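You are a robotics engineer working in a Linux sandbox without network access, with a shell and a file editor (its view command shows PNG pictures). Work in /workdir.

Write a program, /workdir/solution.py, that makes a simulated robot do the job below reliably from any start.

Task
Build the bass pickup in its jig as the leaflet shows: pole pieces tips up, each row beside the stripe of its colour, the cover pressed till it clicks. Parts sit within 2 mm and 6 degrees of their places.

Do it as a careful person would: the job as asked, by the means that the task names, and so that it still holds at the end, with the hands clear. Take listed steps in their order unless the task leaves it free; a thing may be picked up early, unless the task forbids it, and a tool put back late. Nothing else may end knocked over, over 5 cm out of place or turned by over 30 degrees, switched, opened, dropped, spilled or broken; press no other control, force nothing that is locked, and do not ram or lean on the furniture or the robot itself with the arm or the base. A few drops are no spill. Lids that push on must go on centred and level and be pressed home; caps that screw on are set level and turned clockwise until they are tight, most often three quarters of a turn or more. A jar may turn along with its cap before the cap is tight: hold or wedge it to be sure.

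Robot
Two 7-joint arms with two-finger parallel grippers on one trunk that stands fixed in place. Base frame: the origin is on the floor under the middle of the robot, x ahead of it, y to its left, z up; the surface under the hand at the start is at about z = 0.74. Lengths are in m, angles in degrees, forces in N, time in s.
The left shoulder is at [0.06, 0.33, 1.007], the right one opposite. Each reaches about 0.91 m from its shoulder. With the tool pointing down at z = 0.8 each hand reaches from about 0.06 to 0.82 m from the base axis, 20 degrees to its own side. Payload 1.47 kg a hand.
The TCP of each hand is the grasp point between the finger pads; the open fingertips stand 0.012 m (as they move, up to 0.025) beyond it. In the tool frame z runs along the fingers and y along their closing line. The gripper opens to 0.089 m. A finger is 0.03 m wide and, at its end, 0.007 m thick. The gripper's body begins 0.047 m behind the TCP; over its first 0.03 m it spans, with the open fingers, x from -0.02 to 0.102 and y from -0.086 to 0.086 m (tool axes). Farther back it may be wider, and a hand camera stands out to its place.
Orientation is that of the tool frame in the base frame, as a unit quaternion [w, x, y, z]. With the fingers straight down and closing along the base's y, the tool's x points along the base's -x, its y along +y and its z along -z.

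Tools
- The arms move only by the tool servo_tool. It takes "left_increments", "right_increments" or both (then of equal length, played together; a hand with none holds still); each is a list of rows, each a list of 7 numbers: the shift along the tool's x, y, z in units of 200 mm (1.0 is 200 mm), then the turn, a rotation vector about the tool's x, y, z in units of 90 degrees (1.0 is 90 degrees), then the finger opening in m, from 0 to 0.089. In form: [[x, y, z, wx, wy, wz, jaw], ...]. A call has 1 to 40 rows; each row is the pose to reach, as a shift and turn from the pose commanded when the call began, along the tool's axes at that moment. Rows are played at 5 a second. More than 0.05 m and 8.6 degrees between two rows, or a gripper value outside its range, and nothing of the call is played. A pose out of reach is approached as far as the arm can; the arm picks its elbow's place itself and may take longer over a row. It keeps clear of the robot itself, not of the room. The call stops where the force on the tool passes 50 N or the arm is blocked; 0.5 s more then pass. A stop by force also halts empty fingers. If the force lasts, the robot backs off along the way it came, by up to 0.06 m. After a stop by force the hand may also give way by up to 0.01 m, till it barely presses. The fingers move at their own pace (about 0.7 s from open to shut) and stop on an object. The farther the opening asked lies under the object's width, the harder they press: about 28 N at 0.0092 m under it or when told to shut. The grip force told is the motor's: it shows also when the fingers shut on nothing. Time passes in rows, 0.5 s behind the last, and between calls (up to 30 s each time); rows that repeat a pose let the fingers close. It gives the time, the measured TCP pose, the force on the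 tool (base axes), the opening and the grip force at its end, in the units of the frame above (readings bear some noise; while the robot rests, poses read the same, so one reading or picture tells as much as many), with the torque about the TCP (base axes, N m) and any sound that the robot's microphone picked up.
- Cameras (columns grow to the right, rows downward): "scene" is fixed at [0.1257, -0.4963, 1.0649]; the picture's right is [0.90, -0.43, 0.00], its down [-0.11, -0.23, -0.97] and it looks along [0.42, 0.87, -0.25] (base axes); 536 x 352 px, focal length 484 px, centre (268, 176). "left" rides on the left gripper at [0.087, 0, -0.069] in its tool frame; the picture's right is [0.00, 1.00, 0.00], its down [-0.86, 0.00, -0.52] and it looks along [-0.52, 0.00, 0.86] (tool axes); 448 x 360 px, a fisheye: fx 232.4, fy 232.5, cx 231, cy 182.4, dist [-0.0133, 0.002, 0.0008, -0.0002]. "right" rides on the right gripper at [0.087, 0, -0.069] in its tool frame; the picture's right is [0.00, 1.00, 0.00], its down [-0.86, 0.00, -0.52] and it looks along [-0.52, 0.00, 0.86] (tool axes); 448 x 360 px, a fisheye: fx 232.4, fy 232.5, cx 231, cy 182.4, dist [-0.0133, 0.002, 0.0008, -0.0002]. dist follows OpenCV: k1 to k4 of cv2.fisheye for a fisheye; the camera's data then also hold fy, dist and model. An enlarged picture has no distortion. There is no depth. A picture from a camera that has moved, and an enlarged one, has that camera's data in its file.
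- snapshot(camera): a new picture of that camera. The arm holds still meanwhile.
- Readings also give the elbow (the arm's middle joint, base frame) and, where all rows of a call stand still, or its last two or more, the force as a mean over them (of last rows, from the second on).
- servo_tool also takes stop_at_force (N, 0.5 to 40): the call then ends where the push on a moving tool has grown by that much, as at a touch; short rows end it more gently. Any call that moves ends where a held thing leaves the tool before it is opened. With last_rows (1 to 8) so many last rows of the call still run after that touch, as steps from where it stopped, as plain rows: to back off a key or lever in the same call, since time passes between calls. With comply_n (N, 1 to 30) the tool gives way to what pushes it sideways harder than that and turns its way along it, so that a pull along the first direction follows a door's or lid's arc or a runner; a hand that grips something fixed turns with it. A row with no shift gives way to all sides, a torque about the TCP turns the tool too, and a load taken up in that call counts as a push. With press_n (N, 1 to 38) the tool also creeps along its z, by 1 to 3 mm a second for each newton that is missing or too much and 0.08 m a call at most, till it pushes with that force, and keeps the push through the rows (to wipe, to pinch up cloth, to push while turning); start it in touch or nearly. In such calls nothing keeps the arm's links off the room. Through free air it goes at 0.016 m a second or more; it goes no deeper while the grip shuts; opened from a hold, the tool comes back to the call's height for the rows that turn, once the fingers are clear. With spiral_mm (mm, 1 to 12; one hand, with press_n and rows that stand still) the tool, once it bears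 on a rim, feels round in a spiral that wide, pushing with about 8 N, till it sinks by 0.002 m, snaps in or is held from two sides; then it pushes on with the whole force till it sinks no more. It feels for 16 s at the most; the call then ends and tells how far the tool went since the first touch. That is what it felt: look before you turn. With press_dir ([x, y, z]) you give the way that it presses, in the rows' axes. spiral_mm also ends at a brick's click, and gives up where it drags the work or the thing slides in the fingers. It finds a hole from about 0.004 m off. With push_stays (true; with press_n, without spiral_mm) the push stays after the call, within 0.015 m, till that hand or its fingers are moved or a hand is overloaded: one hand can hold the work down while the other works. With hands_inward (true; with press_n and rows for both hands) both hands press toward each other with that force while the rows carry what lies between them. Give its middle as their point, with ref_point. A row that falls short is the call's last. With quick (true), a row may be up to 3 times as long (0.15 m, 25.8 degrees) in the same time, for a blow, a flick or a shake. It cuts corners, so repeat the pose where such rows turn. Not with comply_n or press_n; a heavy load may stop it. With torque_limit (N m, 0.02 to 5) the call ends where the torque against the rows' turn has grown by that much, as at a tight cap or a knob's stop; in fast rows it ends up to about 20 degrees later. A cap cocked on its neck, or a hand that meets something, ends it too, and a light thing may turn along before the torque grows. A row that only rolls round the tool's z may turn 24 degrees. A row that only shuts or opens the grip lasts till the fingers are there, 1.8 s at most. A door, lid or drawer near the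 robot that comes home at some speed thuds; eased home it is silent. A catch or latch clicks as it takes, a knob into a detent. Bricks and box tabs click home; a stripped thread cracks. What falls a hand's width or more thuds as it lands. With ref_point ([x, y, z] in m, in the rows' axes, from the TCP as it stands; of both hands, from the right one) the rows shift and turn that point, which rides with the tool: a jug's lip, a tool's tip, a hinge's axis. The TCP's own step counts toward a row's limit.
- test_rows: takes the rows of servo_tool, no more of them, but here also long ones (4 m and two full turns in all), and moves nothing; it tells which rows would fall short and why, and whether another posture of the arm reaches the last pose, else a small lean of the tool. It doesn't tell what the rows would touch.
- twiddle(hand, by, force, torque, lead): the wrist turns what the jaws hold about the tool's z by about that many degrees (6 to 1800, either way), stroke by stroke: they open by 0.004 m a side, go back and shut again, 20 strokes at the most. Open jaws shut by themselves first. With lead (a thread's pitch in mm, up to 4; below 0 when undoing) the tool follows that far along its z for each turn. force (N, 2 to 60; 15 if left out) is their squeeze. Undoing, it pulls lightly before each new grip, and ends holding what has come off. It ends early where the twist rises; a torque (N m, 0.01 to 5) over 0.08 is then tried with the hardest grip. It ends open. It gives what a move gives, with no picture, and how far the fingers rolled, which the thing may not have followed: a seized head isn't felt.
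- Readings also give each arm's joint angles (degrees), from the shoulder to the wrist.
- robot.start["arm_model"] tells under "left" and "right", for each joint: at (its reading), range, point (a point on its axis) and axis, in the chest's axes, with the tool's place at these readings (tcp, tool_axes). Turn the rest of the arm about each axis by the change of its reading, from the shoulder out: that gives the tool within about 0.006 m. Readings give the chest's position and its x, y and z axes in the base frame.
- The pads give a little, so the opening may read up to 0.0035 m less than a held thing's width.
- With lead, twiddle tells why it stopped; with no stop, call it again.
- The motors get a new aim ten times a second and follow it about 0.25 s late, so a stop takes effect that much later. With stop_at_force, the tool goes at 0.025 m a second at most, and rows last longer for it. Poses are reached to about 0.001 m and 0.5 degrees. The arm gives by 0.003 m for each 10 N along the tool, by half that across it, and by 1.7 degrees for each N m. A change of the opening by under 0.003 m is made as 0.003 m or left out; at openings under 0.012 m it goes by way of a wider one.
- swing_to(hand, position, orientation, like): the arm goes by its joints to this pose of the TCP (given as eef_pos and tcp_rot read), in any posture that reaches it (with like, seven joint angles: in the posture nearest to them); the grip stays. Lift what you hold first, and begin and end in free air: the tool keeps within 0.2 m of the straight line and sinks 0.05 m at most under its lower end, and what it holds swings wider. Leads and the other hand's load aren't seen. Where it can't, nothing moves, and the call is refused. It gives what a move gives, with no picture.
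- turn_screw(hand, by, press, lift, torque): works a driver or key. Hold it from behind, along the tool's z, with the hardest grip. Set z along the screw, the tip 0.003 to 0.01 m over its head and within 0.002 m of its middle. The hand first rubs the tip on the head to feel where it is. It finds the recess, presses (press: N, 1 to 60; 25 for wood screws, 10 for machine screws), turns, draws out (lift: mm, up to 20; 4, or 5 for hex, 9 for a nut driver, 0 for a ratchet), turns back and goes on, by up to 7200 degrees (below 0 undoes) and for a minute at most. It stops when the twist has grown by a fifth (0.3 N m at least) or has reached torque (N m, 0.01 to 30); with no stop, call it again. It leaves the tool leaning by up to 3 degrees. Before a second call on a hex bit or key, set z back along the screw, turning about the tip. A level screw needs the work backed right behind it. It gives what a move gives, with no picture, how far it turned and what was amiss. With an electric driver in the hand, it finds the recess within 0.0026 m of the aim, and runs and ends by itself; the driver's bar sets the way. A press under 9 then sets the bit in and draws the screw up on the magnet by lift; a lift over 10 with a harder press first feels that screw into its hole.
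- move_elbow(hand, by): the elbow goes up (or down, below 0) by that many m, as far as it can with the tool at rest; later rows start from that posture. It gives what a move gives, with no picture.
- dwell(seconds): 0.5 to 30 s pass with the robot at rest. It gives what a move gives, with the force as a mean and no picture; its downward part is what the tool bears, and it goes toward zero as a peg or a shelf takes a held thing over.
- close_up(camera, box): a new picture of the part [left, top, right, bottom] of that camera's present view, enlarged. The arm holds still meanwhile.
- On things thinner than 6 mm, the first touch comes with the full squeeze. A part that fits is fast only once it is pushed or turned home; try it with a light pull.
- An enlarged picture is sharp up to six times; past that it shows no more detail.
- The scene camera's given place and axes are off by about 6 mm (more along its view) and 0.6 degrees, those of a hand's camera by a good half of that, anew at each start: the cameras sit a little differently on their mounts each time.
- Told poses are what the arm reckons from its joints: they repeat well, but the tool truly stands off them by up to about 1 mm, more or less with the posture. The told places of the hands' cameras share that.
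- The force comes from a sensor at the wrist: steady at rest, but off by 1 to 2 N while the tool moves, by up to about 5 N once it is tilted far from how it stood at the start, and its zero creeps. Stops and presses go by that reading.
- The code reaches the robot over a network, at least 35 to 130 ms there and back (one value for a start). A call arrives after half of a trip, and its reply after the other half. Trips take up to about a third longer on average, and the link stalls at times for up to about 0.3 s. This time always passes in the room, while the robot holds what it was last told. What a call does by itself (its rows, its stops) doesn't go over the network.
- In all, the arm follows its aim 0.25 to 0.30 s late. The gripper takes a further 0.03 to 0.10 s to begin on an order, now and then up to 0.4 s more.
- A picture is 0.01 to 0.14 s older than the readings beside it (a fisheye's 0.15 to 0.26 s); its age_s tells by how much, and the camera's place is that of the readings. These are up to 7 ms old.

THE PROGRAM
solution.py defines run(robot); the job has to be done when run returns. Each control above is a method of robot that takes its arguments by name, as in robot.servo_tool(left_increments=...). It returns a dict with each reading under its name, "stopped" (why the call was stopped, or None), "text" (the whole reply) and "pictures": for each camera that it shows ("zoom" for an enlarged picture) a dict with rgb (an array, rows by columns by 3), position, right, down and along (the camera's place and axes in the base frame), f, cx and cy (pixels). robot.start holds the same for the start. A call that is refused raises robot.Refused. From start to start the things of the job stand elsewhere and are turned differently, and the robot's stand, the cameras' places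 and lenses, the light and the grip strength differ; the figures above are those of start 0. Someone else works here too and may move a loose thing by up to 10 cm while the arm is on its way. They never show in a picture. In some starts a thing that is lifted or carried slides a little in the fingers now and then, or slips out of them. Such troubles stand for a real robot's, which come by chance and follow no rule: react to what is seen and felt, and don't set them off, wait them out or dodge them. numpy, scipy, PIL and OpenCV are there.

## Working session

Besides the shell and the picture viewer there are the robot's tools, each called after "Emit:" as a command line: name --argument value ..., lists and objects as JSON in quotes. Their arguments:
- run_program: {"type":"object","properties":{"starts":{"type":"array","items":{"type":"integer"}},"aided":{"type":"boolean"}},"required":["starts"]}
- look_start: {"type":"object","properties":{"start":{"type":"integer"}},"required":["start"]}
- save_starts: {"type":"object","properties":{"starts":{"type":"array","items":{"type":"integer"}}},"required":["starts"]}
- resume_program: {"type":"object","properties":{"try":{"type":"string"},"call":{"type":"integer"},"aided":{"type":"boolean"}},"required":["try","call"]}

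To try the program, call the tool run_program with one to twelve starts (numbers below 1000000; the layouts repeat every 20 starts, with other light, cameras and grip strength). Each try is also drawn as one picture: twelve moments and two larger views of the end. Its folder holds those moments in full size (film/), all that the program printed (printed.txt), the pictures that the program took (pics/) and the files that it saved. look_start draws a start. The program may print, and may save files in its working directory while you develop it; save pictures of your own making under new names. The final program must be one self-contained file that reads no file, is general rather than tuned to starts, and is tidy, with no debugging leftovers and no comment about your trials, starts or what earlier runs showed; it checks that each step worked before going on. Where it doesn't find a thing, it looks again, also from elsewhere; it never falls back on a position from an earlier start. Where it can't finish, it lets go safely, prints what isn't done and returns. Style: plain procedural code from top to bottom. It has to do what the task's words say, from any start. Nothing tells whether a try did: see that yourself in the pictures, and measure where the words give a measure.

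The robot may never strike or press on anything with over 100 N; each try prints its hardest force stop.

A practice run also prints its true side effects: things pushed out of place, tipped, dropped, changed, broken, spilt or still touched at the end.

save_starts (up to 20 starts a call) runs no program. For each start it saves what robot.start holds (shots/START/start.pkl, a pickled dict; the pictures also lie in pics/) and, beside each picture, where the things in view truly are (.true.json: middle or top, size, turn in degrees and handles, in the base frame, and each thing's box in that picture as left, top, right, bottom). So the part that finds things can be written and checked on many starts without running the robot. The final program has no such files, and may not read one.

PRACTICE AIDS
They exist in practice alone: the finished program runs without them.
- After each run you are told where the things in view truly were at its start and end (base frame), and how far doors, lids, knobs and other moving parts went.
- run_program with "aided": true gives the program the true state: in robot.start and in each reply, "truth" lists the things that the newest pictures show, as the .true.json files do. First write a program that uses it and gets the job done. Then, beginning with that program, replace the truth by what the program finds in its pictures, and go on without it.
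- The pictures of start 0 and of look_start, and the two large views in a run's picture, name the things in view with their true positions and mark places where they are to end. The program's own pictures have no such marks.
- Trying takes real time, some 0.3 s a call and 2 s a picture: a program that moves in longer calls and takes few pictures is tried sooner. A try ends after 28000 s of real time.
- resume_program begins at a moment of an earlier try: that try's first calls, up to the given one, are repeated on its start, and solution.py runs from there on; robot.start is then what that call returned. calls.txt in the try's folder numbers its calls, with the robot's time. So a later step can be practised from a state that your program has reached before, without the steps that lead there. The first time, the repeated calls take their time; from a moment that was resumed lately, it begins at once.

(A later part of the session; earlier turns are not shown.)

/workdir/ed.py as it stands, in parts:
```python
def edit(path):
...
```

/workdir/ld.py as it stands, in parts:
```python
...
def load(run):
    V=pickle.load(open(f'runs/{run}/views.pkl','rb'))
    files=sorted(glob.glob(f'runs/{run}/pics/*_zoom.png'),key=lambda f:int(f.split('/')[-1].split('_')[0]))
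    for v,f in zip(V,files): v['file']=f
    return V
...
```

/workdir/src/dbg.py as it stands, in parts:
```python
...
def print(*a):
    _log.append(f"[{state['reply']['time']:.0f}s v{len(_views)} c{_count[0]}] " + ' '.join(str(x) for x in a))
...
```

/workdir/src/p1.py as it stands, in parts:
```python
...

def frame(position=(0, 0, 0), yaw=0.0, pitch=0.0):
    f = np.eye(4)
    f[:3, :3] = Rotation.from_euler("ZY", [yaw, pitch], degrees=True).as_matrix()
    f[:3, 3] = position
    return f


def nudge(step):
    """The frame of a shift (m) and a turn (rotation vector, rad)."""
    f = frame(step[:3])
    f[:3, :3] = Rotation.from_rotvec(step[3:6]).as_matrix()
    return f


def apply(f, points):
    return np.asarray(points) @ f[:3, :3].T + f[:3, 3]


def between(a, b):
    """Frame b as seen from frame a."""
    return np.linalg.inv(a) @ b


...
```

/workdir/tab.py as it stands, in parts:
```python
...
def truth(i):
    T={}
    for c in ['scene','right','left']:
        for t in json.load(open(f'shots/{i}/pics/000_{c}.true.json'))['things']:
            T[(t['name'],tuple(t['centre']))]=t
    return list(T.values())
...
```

```bash
cd /workdir && cat src/p3.py && cat src/dbg.py && cat build.sh
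```

```text
# ------------------------------------------------------------- taking a part

def grasps(thing):
    """The ways to take a part, the best first. From a grip that is not square it has to be set down again."""
    kind, f = thing["kind"], thing["frame"]
    along, depths = f[:3, 0], (GRIP[kind],)
    if lies(f):
        along, turns, offsets, pitches = -f[:3, 2], (0, 180), (-0.008, 0.009, 0.0255), (0,)
    elif kind in POLES:
        turns, offsets, pitches, depths = range(0, 360, 15), (0,), (0, 15, -15, 30), (GRIP[kind], 0.004)
    else:
        turns, pitches = (0, 180), (0, 12, -12, 24, -24)
        offsets = (0, 0.01, -0.01, 0.022, -0.022, 0.032, -0.032)
    points, ways = obstacles(f[:3, 3], thing), []
    for turn, offset, pitch, depth, gap in product(turns, offsets, pitches, depths, (0.004, 0.002)):
        tip = f[:3, 3] + offset * along
        tip[2] = max(tip[2] - depth, state["table"] + 0.001 + 0.016 * abs(np.sin(np.radians(pitch))))
        stance = np.array([*tip, wrist_yaw(tip, np.degrees(np.arctan2(along[1], along[0])) + turn), pitch])
        stance[:3] -= tool_frame(stance)[:3, 2] * fingertip(SIZE[kind][1])
        square = pitch == 0 and (turn == 0 and offset < 0 if lies(f) else abs(offset) < 0.011)
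        cost = (0.003 * (not square) + 0.00004 * abs(pitch) + 0.02 * abs(offset) + 0.3 * (0.004 - gap)
                + 0.4 * (GRIP[kind] - depth) + 0.000002 * abs(stance[3] - 90))
        if in_reach(raised(stance, 0.04)) and (lies(f) or tip[2] < f[2, 3] - 0.0015):
            ways.append(dict(stance=stance, opening=SIZE[kind][1] + 2 * gap, square=square, cost=cost))
    best = []
    for way in sorted(ways, key=lambda way: way["cost"]):
        if best and best[0]["merit"] > 0.005 - way["cost"]:
            break
        way["gap"] = clearance(way["stance"], way["opening"], points)
        way["merit"] = min(way["gap"], 0.005) - way["cost"]
        best = sorted(best + [way], key=lambda way: -way["merit"])
    return [way for way in best if way["gap"] > -0.001]


def holding():
    """Whether the fingers still stand as wide as the part."""
    if state["held"] and abs(reading("opening") - SIZE[state["held"][0]][1] + 0.001) > 0.004:
        dbg('LOST', state['held'][0], reading('opening'))
        state["held"] = None
    return state["held"] is not None


def let_go(rise=0.025):
    state["held"], width = None, reading("opening")
    set_jaw(max(width + 0.007, 0.0155))
    move(raised(state["stance"], rise), settle=0)


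def pick(thing, way):
    """Look at the part from above, look again from close by, and take it. Returns the way taken, or None."""
    kind, place = thing["kind"], thing["frame"][:3, 3]
    if abs(state["jaw"] - way["opening"]) > 0.003:
        set_jaw(way["opening"])
    if not travel(viewpoint(place, way["stance"][3])):
        return None
    half = 0.06 if kind in POLES else 0.085
    first = look(frame(place), half, half)
    chart(first, place, half)
    state["things"] = [other for other in state["things"] if other is not thing]
    near = [(np.linalg.norm(other["frame"][:2, 3] - place[:2]), other)
            for other in take_stock(first, place, half) if other["kind"] == kind]
    distance, thing = min(near, key=lambda pair: pair[0], default=(1, None))
    dbg('first look', kind, place, 'moved', round(distance, 4), thing and (thing['frame'][:3, 3], round(thing['share'], 2), lies(thing['frame'])))
    ways = grasps(thing) if distance < 0.03 else []
    if not ways:
        return None
    way, over = ways[0], state["stance"]
    dbg('way', way)
    state["jaw"], f = way["opening"], thing["frame"]
    if abs(way["stance"][3] - over[3]) > 45:
        over = viewpoint(f[:3, 3], way["stance"][3])
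        if not travel(over):
            return None
    rise = max(f[2, 3] + 0.012, state["table"] + 0.03) + fingertip(way["opening"]) - way["stance"][2]
    if not move(raised(way["stance"], rise), settle=3):
        return None
    second = look(f, *(np.array(SIZE[kind][:2]) / 2 + 0.014))
    if lies(f):
        share = fit_lying(second, kind, apply(f, [0, 0, -CAP / 2]))[1]
    else:
        f = fit([first, second], kind, f, rise=0.004, spans=(0.003, 0.0015, 0.0008))[0]
        f, share = fit([second], kind, f, spans=(0.001, 0.0005))
    dbg('second look', (f[:3, 3] - thing['frame'][:3, 3]) * 1000, 'height', (f[2, 3] - state['table']) * 1000, 'share', round(share, 2))
    if share < 0.5:
        move(over, settle=0)
        return None
    stance = stance_of(f @ between(thing["frame"], tool_frame(way["stance"])), way["stance"][3])
    thing["frame"] = f
    move(raised(stance, rise - 0.006), settle=0)
    near_table = stance[2] - fingertip(SIZE[kind][1]) < state["table"] + 0.002
    feel_down(stance[2] - 0.003 * near_table, 3)
    if tool()[2, 3] < stance[2] + 0.0012:
        if not lies(f):
            f = frame(f[:3, 3], stance[3])
        state["held"] = kind, between(tool_frame(state["stance"]), f)
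        set_jaw(SIZE[kind][1] - 0.01)
        dbg('gripped', reading('opening'), reading('finger_force'), 'dz', (tool()[2, 3] - stance[2]) * 1000)
    if holding():
        state["things"] = [other for other in state["things"] if other is not thing]
    else:
        set_jaw(way["opening"])
    move(raised(stance, rise), over, settle=0)
    return way if holding() else None


def free_spots(kind):
    """Places on the bare table with room for the part and the fingers, the handiest first."""
    room = cv2.distanceTransform(tidied(state["map"]["table"], cv2.MORPH_CLOSE, 2).astype(np.uint8), cv2.DIST_L2, 5)
    spots = map_points(room * CELL > np.hypot(*SIZE[kind][:2]) / 2 + 0.016, state["table"])[::7]
    for thing in state["things"]:
        apart = (SIZE[kind][0] + SIZE[thing["kind"]][0]) / 2 + 0.02
        spots = spots[np.linalg.norm(spots[:, :2] - thing["frame"][:2, 3], axis=1) > apart]
    spots = spots[np.argsort(np.linalg.norm(spots[:, :2] - state["jig"][:2, 3] + (0.04, 0), axis=1))]
    while len(spots):
        yield spots[0]
        spots = spots[np.linalg.norm(spots - spots[0], axis=1) > 0.02]


def set_aside(stand_up=False):
    """Set the held part down on a free spot; a lying pole can be tipped onto its foot on the way."""
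    kind, grip = state["held"]
    pitch = 70 if stand_up else stance_of(np.linalg.inv(grip), 0)[4] if abs(grip[2, 2]) > 0.7 else 0
    length, width, height = SIZE[kind]
    body = apply(tool_frame([0, 0, 0, 0, pitch]) @ grip,
                 box_corners((-length / 2, -width / 2, -height), (length / 2, width / 2, 0)))
    tips = apply(tool_frame([0, 0, 0, 0, pitch]), grid(0.016, 0, 0.02) + (0, 0, fingertip(width)))
    foot = np.array([*body[:, :2].mean(0), min(body[:, 2].min(), tips[:, 2].min())])
    for spot, roll in product(free_spots(kind), (180, 150, 210) if stand_up else (110, 180, 60, 240)):
        yaw = bearing(spot) + roll
        stance = np.array([*spot - apply(frame(yaw=yaw), foot), yaw, pitch])
        again = np.array([*spot + (0, 0, 0.06), yaw, 0])
        if not (in_reach(stance) and in_reach(again)) or clearance(again, 0.06, state["room"]) < 0.02 \
                or clearance(stance, width + 0.008, obstacles(spot, radius=0.25)) < 0.006:
            continue
        if not travel(raised(again, 0.05)) or not holding():
            break
        move(raised(stance, 0.07), raised(stance, 0.008), settle=0)
        feel_down(stance[2] - 0.006, 3)
        dbg('set aside', kind, spot, stance, 'dz', (tool()[2, 3] - stance[2]) * 1000)
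        if holding() and tool()[2, 3] > stance[2] + 0.005:
            move(raised(stance, 0.07), raised(again, 0.05), settle=0)
            continue
        let_go(0.07)
        move(raised(again, 0.05), settle=0)
        state["things"].append(dict(kind=kind, frame=frame(spot + (0, 0, height), yaw)))
        return
    if holding():
        raise Failed(f"no free spot was found for the {kind} part")


def fetch(kind):
    """End with a part of that kind held squarely."""
    searches = 0
    for _ in range(12):
        choices = [(way, thing) for thing in state["things"] if thing["kind"] == kind for way in grasps(thing)[:1]]
        if not choices:
            if searches == 3:
                break
            survey((90, 130, 50)[searches])
            searches += 1
            continue
        way, thing = max(choices, key=lambda choice: choice[0]["merit"] - 0.005 * lies(choice[1]["frame"]))
        way = pick(thing, way)
        if way is None:
            continue
        lying = abs(state["held"][1][2, 2]) < 0.7
        if way["square"] and not lying:
            return
        set_aside(stand_up=lying and way["square"])
    raise Failed(f"no {kind} part could be found and taken")


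# ------------------------------------------------------------ putting it in

def measure_held(felt):
    """See how the part sits between the fingers. Returns whether it could be made out."""
    kind, grip = state["held"]
    f = tool() @ grip
    view = look(f @ frame([0, 0, -SIZE[kind][2] / 2]), *(np.array(SIZE[kind][:2]) / 2 + 0.012))
    pole = kind in POLES
    f, share = fit([view], kind, f, rise=1e-5 if pole or felt else 0.001, lean=0.01 if pole else 1, is_held=True,
                   spans=(0.002, 0.0012, 0.0006, 0.0004))
    change = between(tool() @ grip, f)
    dbg('held', kind, 'change', change[:3, 3] * 1000, Rotation.from_matrix(change[:3, :3]).as_rotvec(degrees=True), 'share', round(share, 2))
    if share > 0.4:
        state["held"] = kind, between(tool(), f)
    return share > 0.4


def put_in(seat, lip, engaged):
    """Lower the held part into its seat and let go.

    A part that misses comes to rest at the lip's height over its seat; under the engaged height it is in.
    """
    kind, seat = state["held"][0], seat @ frame(yaw=180 * (abs(wrap(heading(seat) - 90)) > 90))

    def aim(height):
        return raised(stance_of(seat @ np.linalg.inv(state["held"][1]), 90), height)

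    if not travel(aim(lip + 0.04)) or not holding():
        return False
    for attempt in range(6):
        move(aim(lip + 0.008), settle=3)
        if not holding() or not measure_held(attempt > 0):
            return False
        move(aim(lip + 0.002), settle=1)
        touched = feel_down(aim(-0.002)[2])
        if not holding():
            return False
        left = tool()[2, 3] - aim(0)[2]
        dbg('down', kind, attempt, 'touched', touched, 'left', round(left * 1000, 2), 'xy', (tool()[:2, 3] - aim(0)[:2]) * 1000, 'F', reading('wrist_force'))
        if left < engaged:
            let_go()
            return True
        if abs(left - lip) < 0.003 and kind in POLES:
            state["held"] = kind, state["held"][1] @ frame([0, 0, lip - left])
    return False


def inspect(kind, seat):
    """Look at the jig from above. Returns the frame of the part if it is seen at its seat, else None."""
    move(stance_facing(state["jig"][:3, 3], 90 + wrap(heading(seat) - 90, 180), 0.085, 0.04), settle=3)
    view = look(state["jig"] @ frame([0, 0, 0.02]), 0.06, 0.05)
    f, share = fit([view], kind, seat, rise=1e-5 if kind in POLES else 0.002, lean=0.01 if kind in POLES else 2,
                   spans=(0.002, 0.0012, 0.0006, 0.0004))
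    off = between(seat, f)
    dbg('inspect', kind, off[:3, 3] * 1000, Rotation.from_matrix(off[:3, :3]).as_rotvec(degrees=True), 'share', round(share, 2))
    return frame(f[:3, 3], heading(f)) if share > 0.4 else None


def install(kind, seat, lip, engaged):
    for _ in range(4):
        fetch(kind)
        if put_in(seat, lip, engaged):
            return
        if holding():
            set_aside()
    raise Failed(f"the {kind} part would not go in")


def build():
    built = state["built"]
    seat = state["jig"] @ frame([0, 0, BED + SIZE["plate"][2]])
    install("plate", seat, 0.002, 0.0015)
    dbg('plate felt', press(seat) * 1000)
    built["plate"] = inspect("plate", seat)
    for colour in POLES:
        seat = built["plate"] @ frame([0, ROW[colour], SIZE["coil"][2]])
        install("coil", seat, 0.008, 0.006)
        dbg('coil felt', press(seat, force=4) * 1000, press(seat, force=15) * 1000)
        built[colour] = inspect("coil", seat)
    for colour, u in product(POLES, HOLES):
        seat = built[colour] @ frame([u, 0, SIZE[colour][2] - SIZE["coil"][2]])
        install(colour, seat, 0.014, 0.009)
        dbg('pole felt', press(seat, force=4) * 1000, press(seat, force=15) * 1000)
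        inspect(colour, seat)
    seat = built["plate"] @ frame([0, 0, SIZE["cover"][2]])
    install("cover", seat, 0.014, 0.003)
    dbg('cover felt', press(seat, 0.037, force=4) * 1000, press(seat, 0.037, force=35) * 1000, press(seat, 0.037, force=4) * 1000)
    inspect("cover", seat)


def run(robot):
    set_up(robot)
    try:
        park_other_hand()
        calibrate(find_jig())
        survey()
        dbg('things', '; '.join(f"{t['kind']} {t['frame'][:3, 3]} {t['share']:.2f}{' LIES' * int(lies(t['frame']))}" for t in state['things']))
        build()
    except Failed as reason:
        print(f"Not done: {reason}.")
    move(at_height(state["stance"], state["table"] + 0.2))


# ======== development hooks
import pickle, time, sys
_views = []
_log = []
VERBOSE = globals().get('VERBOSE', False)
def print(*a):
    _log.append(f"[{state['reply']['time']:.0f}s v{len(_views)} c{_count[0]}] " + ' '.join(str(x) for x in a))
_as_view = as_view
def as_view(picture):
    v = _as_view(picture)
    f = sys._getframe(1); names = []
    while f and len(names) < 6:
        names.append(f.f_code.co_name); f = f.f_back
    _views.append(dict({k: x for k, x in v.items() if k != 'rgb'}, gain=state.get('gain', 1), caller=names, table=state['table'], jig=state.get('jig'), time=state['reply']['time'],
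                       built=dict(state['built']), leaflet=state['leaflet'], call=_count[0]))
    v['n'] = len(_views) - 1
    return v
_count = [0]
class _Robot:
    def __init__(self, robot):
        self.robot, self.start, self.Refused = robot, robot.start, robot.Refused
    def __getattr__(self, name):
        def call(**k):
            try:
                r = getattr(self.robot, name)(**k)
            except self.Refused as e:
                print('   REFUSED', name, {a: np.round(b, 3) for a, b in k.items() if a in ('position', 'like')}, e)
                raise
            _count[0] += 1
            if name != 'close_up':
                sound = [l for l in r['text'].split('\n') if 'sound' in l.lower() or 'heard' in l.lower()]
                if sound or VERBOSE or (r['stopped'] and ('stop_at_force' not in k or 'blocked' in r['stopped'] or 'left the' in r['stopped'])):
                    print('   ', name, r['left_eef_pos'], 'stopped:', r['stopped'], 'J', r['left_joint angles'], 'F', r['left_wrist_force'], sound)
            return r
        return call
_run = run
def run(robot):
    t0 = time.time()
    np.set_printoptions(precision=4, suppress=True, linewidth=200)
    try:
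        _run(_Robot(robot))
    finally:
        pickle.dump(_views, open('views.pkl', 'wb'))
        pickle.dump({k: v for k, v in state.items() if k not in ('robot', 'reply', 'lens')}, open('state.pkl', 'wb'))
        print('real', round(time.time() - t0), 'views', len(_views))
        open('log.txt', 'w').write('\n'.join(_log) + '\n')
dbg = print
#!/bin/bash
# build.sh [final]
cd /workdir
if [ "$1" = final ]; then cat src/p1.py src/p2.py src/p3.py | grep -v '^ *dbg(' > solution.py
else (cat src/p1.py src/p2.py src/p3.py $1; cat src/dbg.py) > solution.py; fi
python -c "import ast;ast.parse(open('solution.py').read())"
```

```bash
cd /workdir && ls runs | tail -20 && cat tab.py && python - <<'E'
import pickle, numpy as np
np.set_printoptions(precision=4, suppress=True, linewidth=200)
s=pickle.load(open('shots/3/start.pkl','rb'))
print(s.keys())
for k,v in s['arm_model'].items():
    print(k)
    if isinstance(v,dict):
        for a,b in v.items(): print('  ',a,np.array(b))
    else: print(v)
print(s['left_joint angles'], s['left_elbow'], s['left_eef_pos'])
E
```

```text
006_start3
007_start3
008_start0
008_start1
008_start13
008_start14
008_start16
008_start17
008_start4
008_start5
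008_start7
008_start9
009_start1
009_start13
010_start1
011_start1
012_start1
013_start3
014_start3
015_start3
import json,pickle,sys
def truth(i):
    T={}
    for c in ['scene','right','left']:
        for t in json.load(open(f'shots/{i}/pics/000_{c}.true.json'))['things']:
            T[(t['name'],tuple(t['centre']))]=t
    return list(T.values())
if __name__=='__main__':
  for i in range(20):
    s=pickle.load(open(f'shots/{i}/start.pkl','rb'))
    print('==',i,'L',s['left_eef_pos'],'R',s['right_eef_pos'])
    T=sorted(truth(i),key=lambda t:t['name'])
    print('  '+'; '.join(f"{t['name'].split()[0][:5]}{'-coil' if 'coil' in t['name'] else ''} {t['centre'][0]:.3f},{t['centre'][1]:.3f},{t['centre'][2]:.3f}"+(f" y{t['yaw']:.0f}" if 'pole' not in t['name'] or t['tilt'] else '')+(f" TILT{t['tilt']}" if t['tilt'] else '') for t in T if any(k in t['name'] for k in ['pole','pickup','brass','magnet','jig'])))
dict_keys(['stopped', 'text', 'time', 'left_eef_pos', 'left_tcp_rot', 'left_wrist_force', 'left_wrist_torque', 'left_opening', 'left_finger_force', 'left_joint angles', 'left_elbow', 'right_eef_pos', 'right_tcp_rot', 'right_wrist_force', 'right_wrist_torque', 'right_opening', 'right_finger_force', 'right_joint angles', 'right_elbow', 'chest position', 'chest axes', 'pictures', 'arm_model'])
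left
   at [  19.06  -27.71   -4.46  128.77   -2.1    78.86 -164.46]
   range [[-175.  175.]
 [-116.  118.]
 [-175.  175.]
 [  -3.  181.]
 [-175.  175.]
 [ -95.  178.]
 [-175.  175.]]
   point [[ 0.06    0.33    0.    ]
 [ 0.06    0.33    0.    ]
 [-0.0688  0.3745  0.2594]
 [-0.0236  0.3632  0.2837]
 [ 0.3153  0.2721  0.2937]
 [ 0.3153  0.2721  0.2937]
 [ 0.3886  0.2517  0.1967]]
   axis [[ 0.      0.     -1.    ]
 [ 0.3265  0.9452  0.    ]
 [ 0.4395 -0.1518 -0.8853]
 [ 0.2605  0.9648 -0.0361]
 [-0.9455  0.2625  0.1929]
 [ 0.2675  0.9636 -0.0002]
 [-0.0002  0.0003  1.    ]]
   slides [False False False False False False False]
   tcp [0.3886 0.2517 0.0469]
   tool_axes [[-1.     -0.0004 -0.0002]
 [-0.0004  1.     -0.0003]
 [ 0.0002 -0.0003 -1.    ]]
right
   at [  -4.29    3.33   40.83  104.74   -2.31   72.9  -142.96]
   range [[-175.  175.]
 [-116.  118.]
 [-175.  175.]
 [  -3.  181.]
 [-175.  175.]
 [ -95.  178.]
 [-175.  175.]]
   point [[ 0.06   -0.33    0.    ]
 [ 0.06   -0.33    0.    ]
 [ 0.077  -0.3313  0.2925]
 [ 0.1191 -0.3     0.2902]
 [ 0.3999 -0.091   0.2626]
 [ 0.3999 -0.091   0.2626]
 [ 0.4603 -0.0453  0.1654]]
   axis [[ 0.      0.      1.    ]
 [ 0.0749  0.9972  0.    ]
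 [ 0.0579 -0.0043  0.9983]
 [-0.5942  0.8034  0.038 ]
 [ 0.7611  0.5769 -0.2965]
 [-0.6042  0.7968 -0.0005]
 [-0.0017 -0.002  -1.    ]]
   slides [False False False False False False False]
   tcp [ 0.46   -0.0456  0.0156]
   tool_axes [[-1.     -0.0023  0.0017]
 [-0.0023  1.     -0.002 ]
 [-0.0017 -0.002  -1.    ]]
[19.1, -27.7, -4.5, 128.8, -2.1, 78.9, -164.5] [-0.0239, 0.363, 1.2912] [0.3886, 0.2516, 1.0539]
```

View /workdir/start0/pics/000_scene.png

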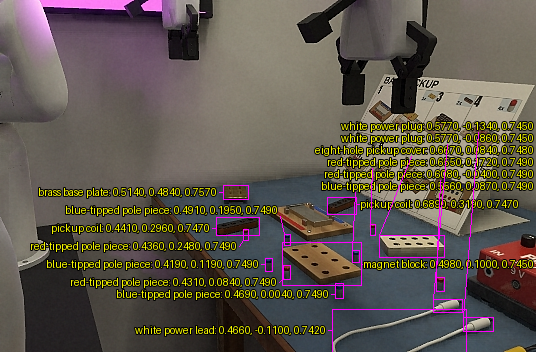

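```bash
cd /workdir && python - <<'E'
from tab import *
import numpy as np
for i in range(20):
    T=truth(i)
    jig=[t for t in T if 'jig' in t['name']][0]
    wall=jig['centre'][1]+0.32
    s=pickle.load(open(f'shots/{i}/start.pkl','rb'))
    P=[t for t in T if any(k in t['name'] for k in ['pole','pickup c','brass','cover'])]
    P.sort(key=lambda t:-t['centre'][1])
    print(i,'jig',np.round(jig['centre'][:2],3),'wall',round(wall,3),'chest',np.round(s['chest position'],3),'n',len(P),' | '.join(f"{t['name'][:12]} {t['centre'][0]:.2f},{t['centre'][1]:.3f} d={wall-t['centre'][1]:.3f} y{t['yaw']:.0f}" for t in P if wall-t['centre'][1]<0.17), 'L0', np.round(s['left_eef_pos'],2), np.round(s['left_elbow'],2))
E
```

```text
Traceback (most recent call last):
  File "<stdin>", line 5, in <module>
IndexError: list index out of range
```

```bash
cd /workdir && cat runs/015_start3/log.txt | cut -c1-260 | head -70; ls runs/015_start3 runs/015_start3/film; cat runs/015_start3/printed.txt | tail -20
```

```text
[25s v7 c18] calib z 744.7750493043412 felt 753.2330901930098
[25s v7 c18] jig [578.5485 170.6283 753.2321] -90.32 corr [-0.251  -2.4204 -2.5694] [-0.4411  0.1017  0.4632] med 0.11 6
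[33s v15 c31] things plate [0.6173 0.351  0.7551] 1.00; red [ 0.5661 -0.0456  0.7583] 1.00; cover [ 0.6478 -0.0071  0.7562] 0.89; blue [ 0.5777 -0.0981  0.7583] 0.85; coil [0.413  0.4141 0.7548] 0.78; blue [0.5155 0.0448 0.7638] 0.77; blue [0.4792 0.0152 0.763
[40s v16 c34] first look plate [0.6173 0.351  0.7551] moved 0.0028 (array([0.6187, 0.3486, 0.7568]), 1.0, np.False_)
[40s v16 c34] way {'stance': array([ 0.6187,  0.3486,  0.7731, 60.229 ,  0.    ]), 'opening': 0.06, 'square': True, 'cost': np.float64(5.9541946260005e-05), 'gap': 0.05, 'merit': np.float64(0.004940458053739995)}
[42s v17 c36] second look [ 0.8781  0.0597 -0.7151] height 15.24978572742075 share 0.94
[46s v17 c39] gripped 0.0521 25.0 dz -0.17338652198339854
[51s v18 c43] held plate change [-0.1463 -1.2549  0.2966] [ 0.1145 -0.3249 -0.6107] share 0.83
[54s v18 c45] down plate 0 touched True left 1.08 xy [ 0.4392 -0.2595] F [0.1, -0.4, 0.7]
[60s v18 c50] plate felt -0.19898878887480986
[62s v19 c52] inspect plate [0.534  0.075  0.0857] [-0.5808  1.1279  0.2152] share 0.97
[64s v19 c54]     swing_to [0.4515, 0.3966, 0.8449] stopped: stopped (left hand): the arm was blocked; the commanded pose is now the measured one J [-6.8, -2.5, -2.9, 142.1, -0.3, 40.1, -126.5] F [0.2, -0.1, 0.1] []
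[72s v19 c59]     swing_to [0.4416, 0.3944, 0.8475] stopped: stopped (left hand): the arm was blocked; the commanded pose is now the measured one J [-3.9, -4.4, -5.8, 143.5, -0.2, 41.3, -131.2] F [0.2, -0.3, 0.3] []
[74s v19 c60]     swing_to [0.442, 0.3975, 0.8461] stopped: stopped (left hand): the arm was blocked (forearm on something outside); the commanded pose is now the measured one J [-4.1, -4.5, -5.8, 144.1, -1.2, 39.9, -130.4] F [0.0, -0.1, 0.0] []
[77s v19 c62]     swing_to [0.4414, 0.3945, 0.8466] stopped: stopped (left hand): the arm was blocked; the commanded pose is now the measured one J [-3.7, -4.5, -6.1, 143.9, 0.0, 40.6, -131.5] F [-0.1, -0.1, 0.1] []
[81s v19 c65]     swing_to [0.4416, 0.3944, 0.8466] stopped: stopped (left hand): the arm was blocked; the commanded pose is now the measured one J [-3.8, -4.2, -6.0, 143.4, -0.2, 41.3, -131.5] F [-0.2, -1.2, 0.3] []
[83s v19 c66]     swing_to [0.4411, 0.3972, 0.8458] stopped: stopped (left hand): the arm was blocked (forearm on something outside); the commanded pose is now the measured one J [-4.0, -4.3, -5.9, 144.0, -1.3, 40.4, -130.3] F [0.1, -0.2, 0.2] []
[86s v19 c68]     swing_to [0.443, 0.3963, 0.8465] stopped: stopped (left hand): the arm was blocked (forearm on something outside); the commanded pose is now the measured one J [-4.9, -4.3, -5.0, 143.8, -0.4, 40.1, -131.4] F [0.3, -3.7, 0.9] []
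[88s v19 c69]     swing_to [0.4414, 0.398, 0.845] stopped: stopped (left hand): the arm was blocked (forearm on something outside); the commanded pose is now the measured one J [-5.0, -4.4, -5.0, 144.3, -1.3, 39.7, -130.3] F [0.1, -0.4, -0.1] []
[91s v19 c71]     swing_to [0.4425, 0.396, 0.8468] stopped: stopped (left hand): the arm was blocked (forearm on something outside); the commanded pose is now the measured one J [-4.8, -4.5, -5.1, 144.0, -0.3, 40.1, -131.5] F [0.2, -0.3, 0.1] []
[93s v19 c72]     swing_to [0.4419, 0.3979, 0.8459] stopped: stopped (left hand): the arm was blocked (forearm on something outside); the commanded pose is now the measured one J [-4.9, -4.5, -5.1, 144.3, -1.2, 39.6, -130.3] F [0.1, -0.1, 0.2] []
[96s v19 c74]     swing_to [0.4417, 0.3967, 0.8455] stopped: stopped (left hand): the arm was blocked (forearm on something outside); the commanded pose is now the measured one J [-2.1, -4.4, -7.7, 144.1, -1.3, 40.0, -130.4] F [0.1, 0.0, 0.2] []
[98s v19 c75]     swing_to [0.4414, 0.3965, 0.8453] stopped: stopped (left hand): the arm was blocked (forearm on something outside); the commanded pose is now the measured one J [-2.1, -4.4, -7.7, 144.2, -1.2, 39.9, -130.6] F [-0.2, -0.3, 0.1] []
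[100s v19 c77]     swing_to [0.442, 0.3938, 0.848] stopped: stopped (left hand): the arm was blocked; the commanded pose is now the measured one J [-4.4, -4.3, -5.3, 143.2, 0.1, 41.6, -131.8] F [-0.1, -0.4, 0.2] []
[102s v19 c78]     swing_to [0.4419, 0.396, 0.8464] stopped: stopped (left hand): the arm was blocked (forearm on something outside); the commanded pose is now the measured one J [-4.6, -4.3, -5.2, 143.7, -0.7, 40.6, -130.8] F [0.0, -0.5, 0.3] []
[105s v19 c80]     swing_to [0.4407, 0.3938, 0.8465] stopped: stopped (left hand): the force on the tool passed its limit at 50 N (the readings are from after the stop); the commanded pose is now the measured one J [-2.2, -4.2, -7.5, 143.4, -0.3, 41.5, -131.1]
[107s v19 c81]     swing_to [0.4423, 0.3953, 0.8459] stopped: stopped (left hand): the arm was blocked (forearm on something outside); the commanded pose is now the measured one J [-2.3, -4.4, -7.5, 144.0, -0.6, 40.1, -131.0] F [0.0, -0.2, 0.4] []
[109s v19 c83]     swing_to [0.4413, 0.394, 0.8473] stopped: stopped (left hand): the arm was blocked; the commanded pose is now the measured one J [-2.7, -4.5, -7.1, 143.8, -0.1, 40.9, -131.4] F [-0.1, -0.3, 0.3] []
[114s v19 c86]     swing_to [0.442, 0.3969, 0.8459] stopped: stopped (left hand): the arm was blocked (forearm on something outside); the commanded pose is now the measured one J [-3.4, -4.4, -6.4, 144.0, -1.1, 40.1, -130.7] F [0.0, -0.2, 0.2] []
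[116s v19 c87]     swing_to [0.4418, 0.3974, 0.8455] stopped: stopped (left hand): the arm was blocked (forearm on something outside); the commanded pose is now the measured one J [-3.5, -4.5, -6.4, 144.2, -1.2, 39.8, -130.5] F [-0.1, -0.5, 0.3] []
[118s v19 c89]     swing_to [0.4417, 0.3939, 0.8472] stopped: stopped (left hand): the arm was blocked; the commanded pose is now the measured one J [-1.7, -4.2, -8.0, 143.4, -0.4, 41.3, -131.1] F [-0.3, -0.7, 0.3] []
[120s v19 c89] Not done: no coil part could be found and taken.
[120s v19 c90]     servo_tool [0.4398, 0.3889, 0.865] stopped: stopped in row 3 (left hand): the force on the tool passed its limit at 50 N (the readings are from after the stop); the commanded pose is now the measured one J [-1.4, -6.8, -7.7, 142.5, -0.5, 45.
[121s v19 c90] real 125 views 19
runs/015_start3:
calls.txt
film
film.png
log.txt
pics
printed.txt
solution.py
state.pkl
views.pkl

runs/015_start3/film:
00_0s.png
01_13s.png
02_24s.png
03_29s.png
04_43s.png
05_55s.png
06_66s.png
07_79s.png
08_91s.png
09_98s.png
10_109s.png
11_121s.png
```

```bash
cd /workdir && python - <<'E'
from tab import *
import numpy as np
print(sorted(set(t['name'] for i in range(20) for t in truth(i))))
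for i in range(20):
    T=truth(i)
    jig=[t for t in T if 'jig' in t['name']]
    if not jig: print(i,'no jig'); wall=0.59; jc=None
    else: jc=np.round(jig[0]['centre'][:2],3); wall=jc[1]+0.32
    s=pickle.load(open(f'shots/{i}/start.pkl','rb'))
    P=[t for t in T if any(k in t['name'] for k in ['pole','pickup c','brass','cover'])]
    P.sort(key=lambda t:-t['centre'][1])
    print(i,'jig',jc,'wall',round(wall,3),'chest',np.round(s['chest position'],3),'n',len(P),' | '.join(f"{t['name'][:12]} {t['centre'][0]:.2f},{t['centre'][1]:.3f} d={wall-t['centre'][1]:.3f} y{t['yaw']:.0f}" for t in P if wall-t['centre'][1]<0.17))
E
```

```text
['blue-tipped pole piece', 'brass base plate', 'eight-hole pickup cover', 'magnet block', 'pickup coil', 'pickup leaflet', 'red-tipped pole piece', 'small cork block', 'white power lead', 'white power plug', 'yellow patch lead', 'yellow patch plug']
0 no jig
0 jig None wall 0.59 chest [0.    0.    1.007] n 12 brass base p 0.51,0.484 d=0.106 y-110
1 no jig
1 jig None wall 0.59 chest [-0.     0.     1.007] n 12 
2 no jig
2 jig None wall 0.59 chest [0.    0.    1.007] n 12 
3 no jig
3 jig None wall 0.59 chest [-0.    -0.     1.007] n 12 
4 no jig
4 jig None wall 0.59 chest [-0.     0.     1.007] n 12 
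5 no jig
5 jig None wall 0.59 chest [-0.     0.     1.007] n 9 pickup coil 0.49,0.420 d=0.170 y136
6 no jig
6 jig None wall 0.59 chest [ 0.    -0.     1.007] n 12 
7 no jig
7 jig None wall 0.59 chest [-0.    -0.     1.007] n 12 
8 no jig
8 jig None wall 0.59 chest [ 0.    -0.     1.007] n 12 
9 no jig
9 jig None wall 0.59 chest [ 0.    -0.     1.007] n 11 pickup coil 0.45,0.436 d=0.154 y132
10 no jig
10 jig None wall 0.59 chest [-0.    -0.     1.007] n 12 
11 no jig
11 jig None wall 0.59 chest [0.    0.    1.007] n 12 
12 no jig
12 jig None wall 0.59 chest [-0.    -0.     1.007] n 12 pickup coil 0.35,0.459 d=0.131 y-26
13 no jig
13 jig None wall 0.59 chest [-0.    -0.     1.007] n 12 
14 no jig
14 jig None wall 0.59 chest [-0.     0.     1.007] n 12 pickup coil 0.64,0.535 d=0.055 y144 | brass base p 0.64,0.434 d=0.156 y-90
15 no jig
15 jig None wall 0.59 chest [0.    0.    1.007] n 11 
16 no jig
16 jig None wall 0.59 chest [ 0.    -0.     1.007] n 12 
17 no jig
17 jig None wall 0.59 chest [0.    0.    1.007] n 12 pickup coil 0.37,0.517 d=0.073 y-51 | brass base p 0.50,0.459 d=0.131 y-110
18 no jig
18 jig None wall 0.59 chest [-0.     0.     1.007] n 12 
19 no jig
19 jig None wall 0.59 chest [0.    0.    1.007] n 12 
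```

View /workdir/runs/015_start3/film/07_79s.png

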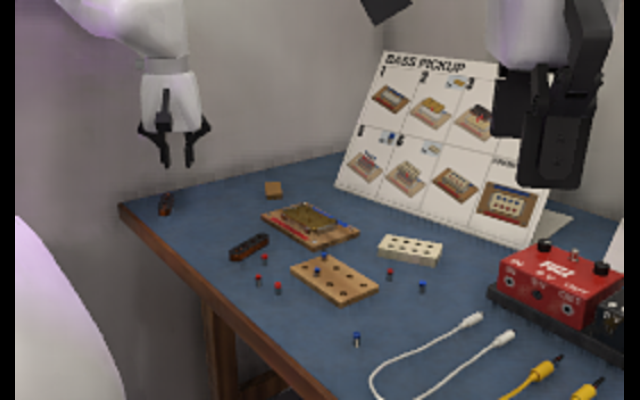

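```bash
cd /workdir && cat ed.py && cp -r src src_bak1 && python - <<'E'
from ed import edit
with edit('src/p1.py') as e:
    e.between('def frame(position', 'def apply(f, points):', '''def frame(position=(0, 0, 0), yaw=0.0, pitch=0.0):
    (cy, cp), (sy, sp) = np.cos(np.radians([yaw, pitch])), np.sin(np.radians([yaw, pitch]))
    x, y, z = position
    return np.array([[cy * cp, -sy, cy * sp, x], [sy * cp, cy, sy * sp, y], [-sp, 0, cp, z], [0, 0, 0, 1]])


def nudge(step):
    """The frame of a shift (m) and a turn (rotation vector, rad)."""
    f = np.eye(4)
    f[:3, 3], f[:3, :3] = step[:3], cv2.Rodrigues(np.array(step[3:6], float))[0]
    return f


''')
E
sed -n 45,75p src/p1.py
```

```text
def edit(path):
    class E:
        def __enter__(s): s.t=open(path).read(); return s
        def __exit__(s,e,*a):
            if e is None: open(path,'w').write(s.t)
        def rep(s,a,b):
            assert s.t.count(a)==1,(a,s.t.count(a)); s.t=s.t.replace(a,b)
        def between(s,a,b,new):
            i=s.t.index(a); j=s.t.index(b,i) if b else len(s.t); s.t=s.t[:i]+new+s.t[j:]
    return E()

# ---------------------------------------------------------------- geometry

def frame(position=(0, 0, 0), yaw=0.0, pitch=0.0):
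    (cy, cp), (sy, sp) = np.cos(np.radians([yaw, pitch])), np.sin(np.radians([yaw, pitch]))
    x, y, z = position
    return np.array([[cy * cp, -sy, cy * sp, x], [sy * cp, cy, sy * sp, y], [-sp, 0, cp, z], [0, 0, 0, 1]])


def nudge(step):
    """The frame of a shift (m) and a turn (rotation vector, rad)."""
    f = np.eye(4)
    f[:3, 3], f[:3, :3] = step[:3], cv2.Rodrigues(np.array(step[3:6], float))[0]
    return f


def apply(f, points):
    return np.asarray(points) @ f[:3, :3].T + f[:3, 3]


def between(a, b):
    """Frame b as seen from frame a."""
    return np.linalg.inv(a) @ b


def heading(f):
    return float(np.degrees(np.arctan2(f[1, 0], f[0, 0])))


def wrap(angle, period=360.0):
    return (angle + period / 2) % period - period / 2
```

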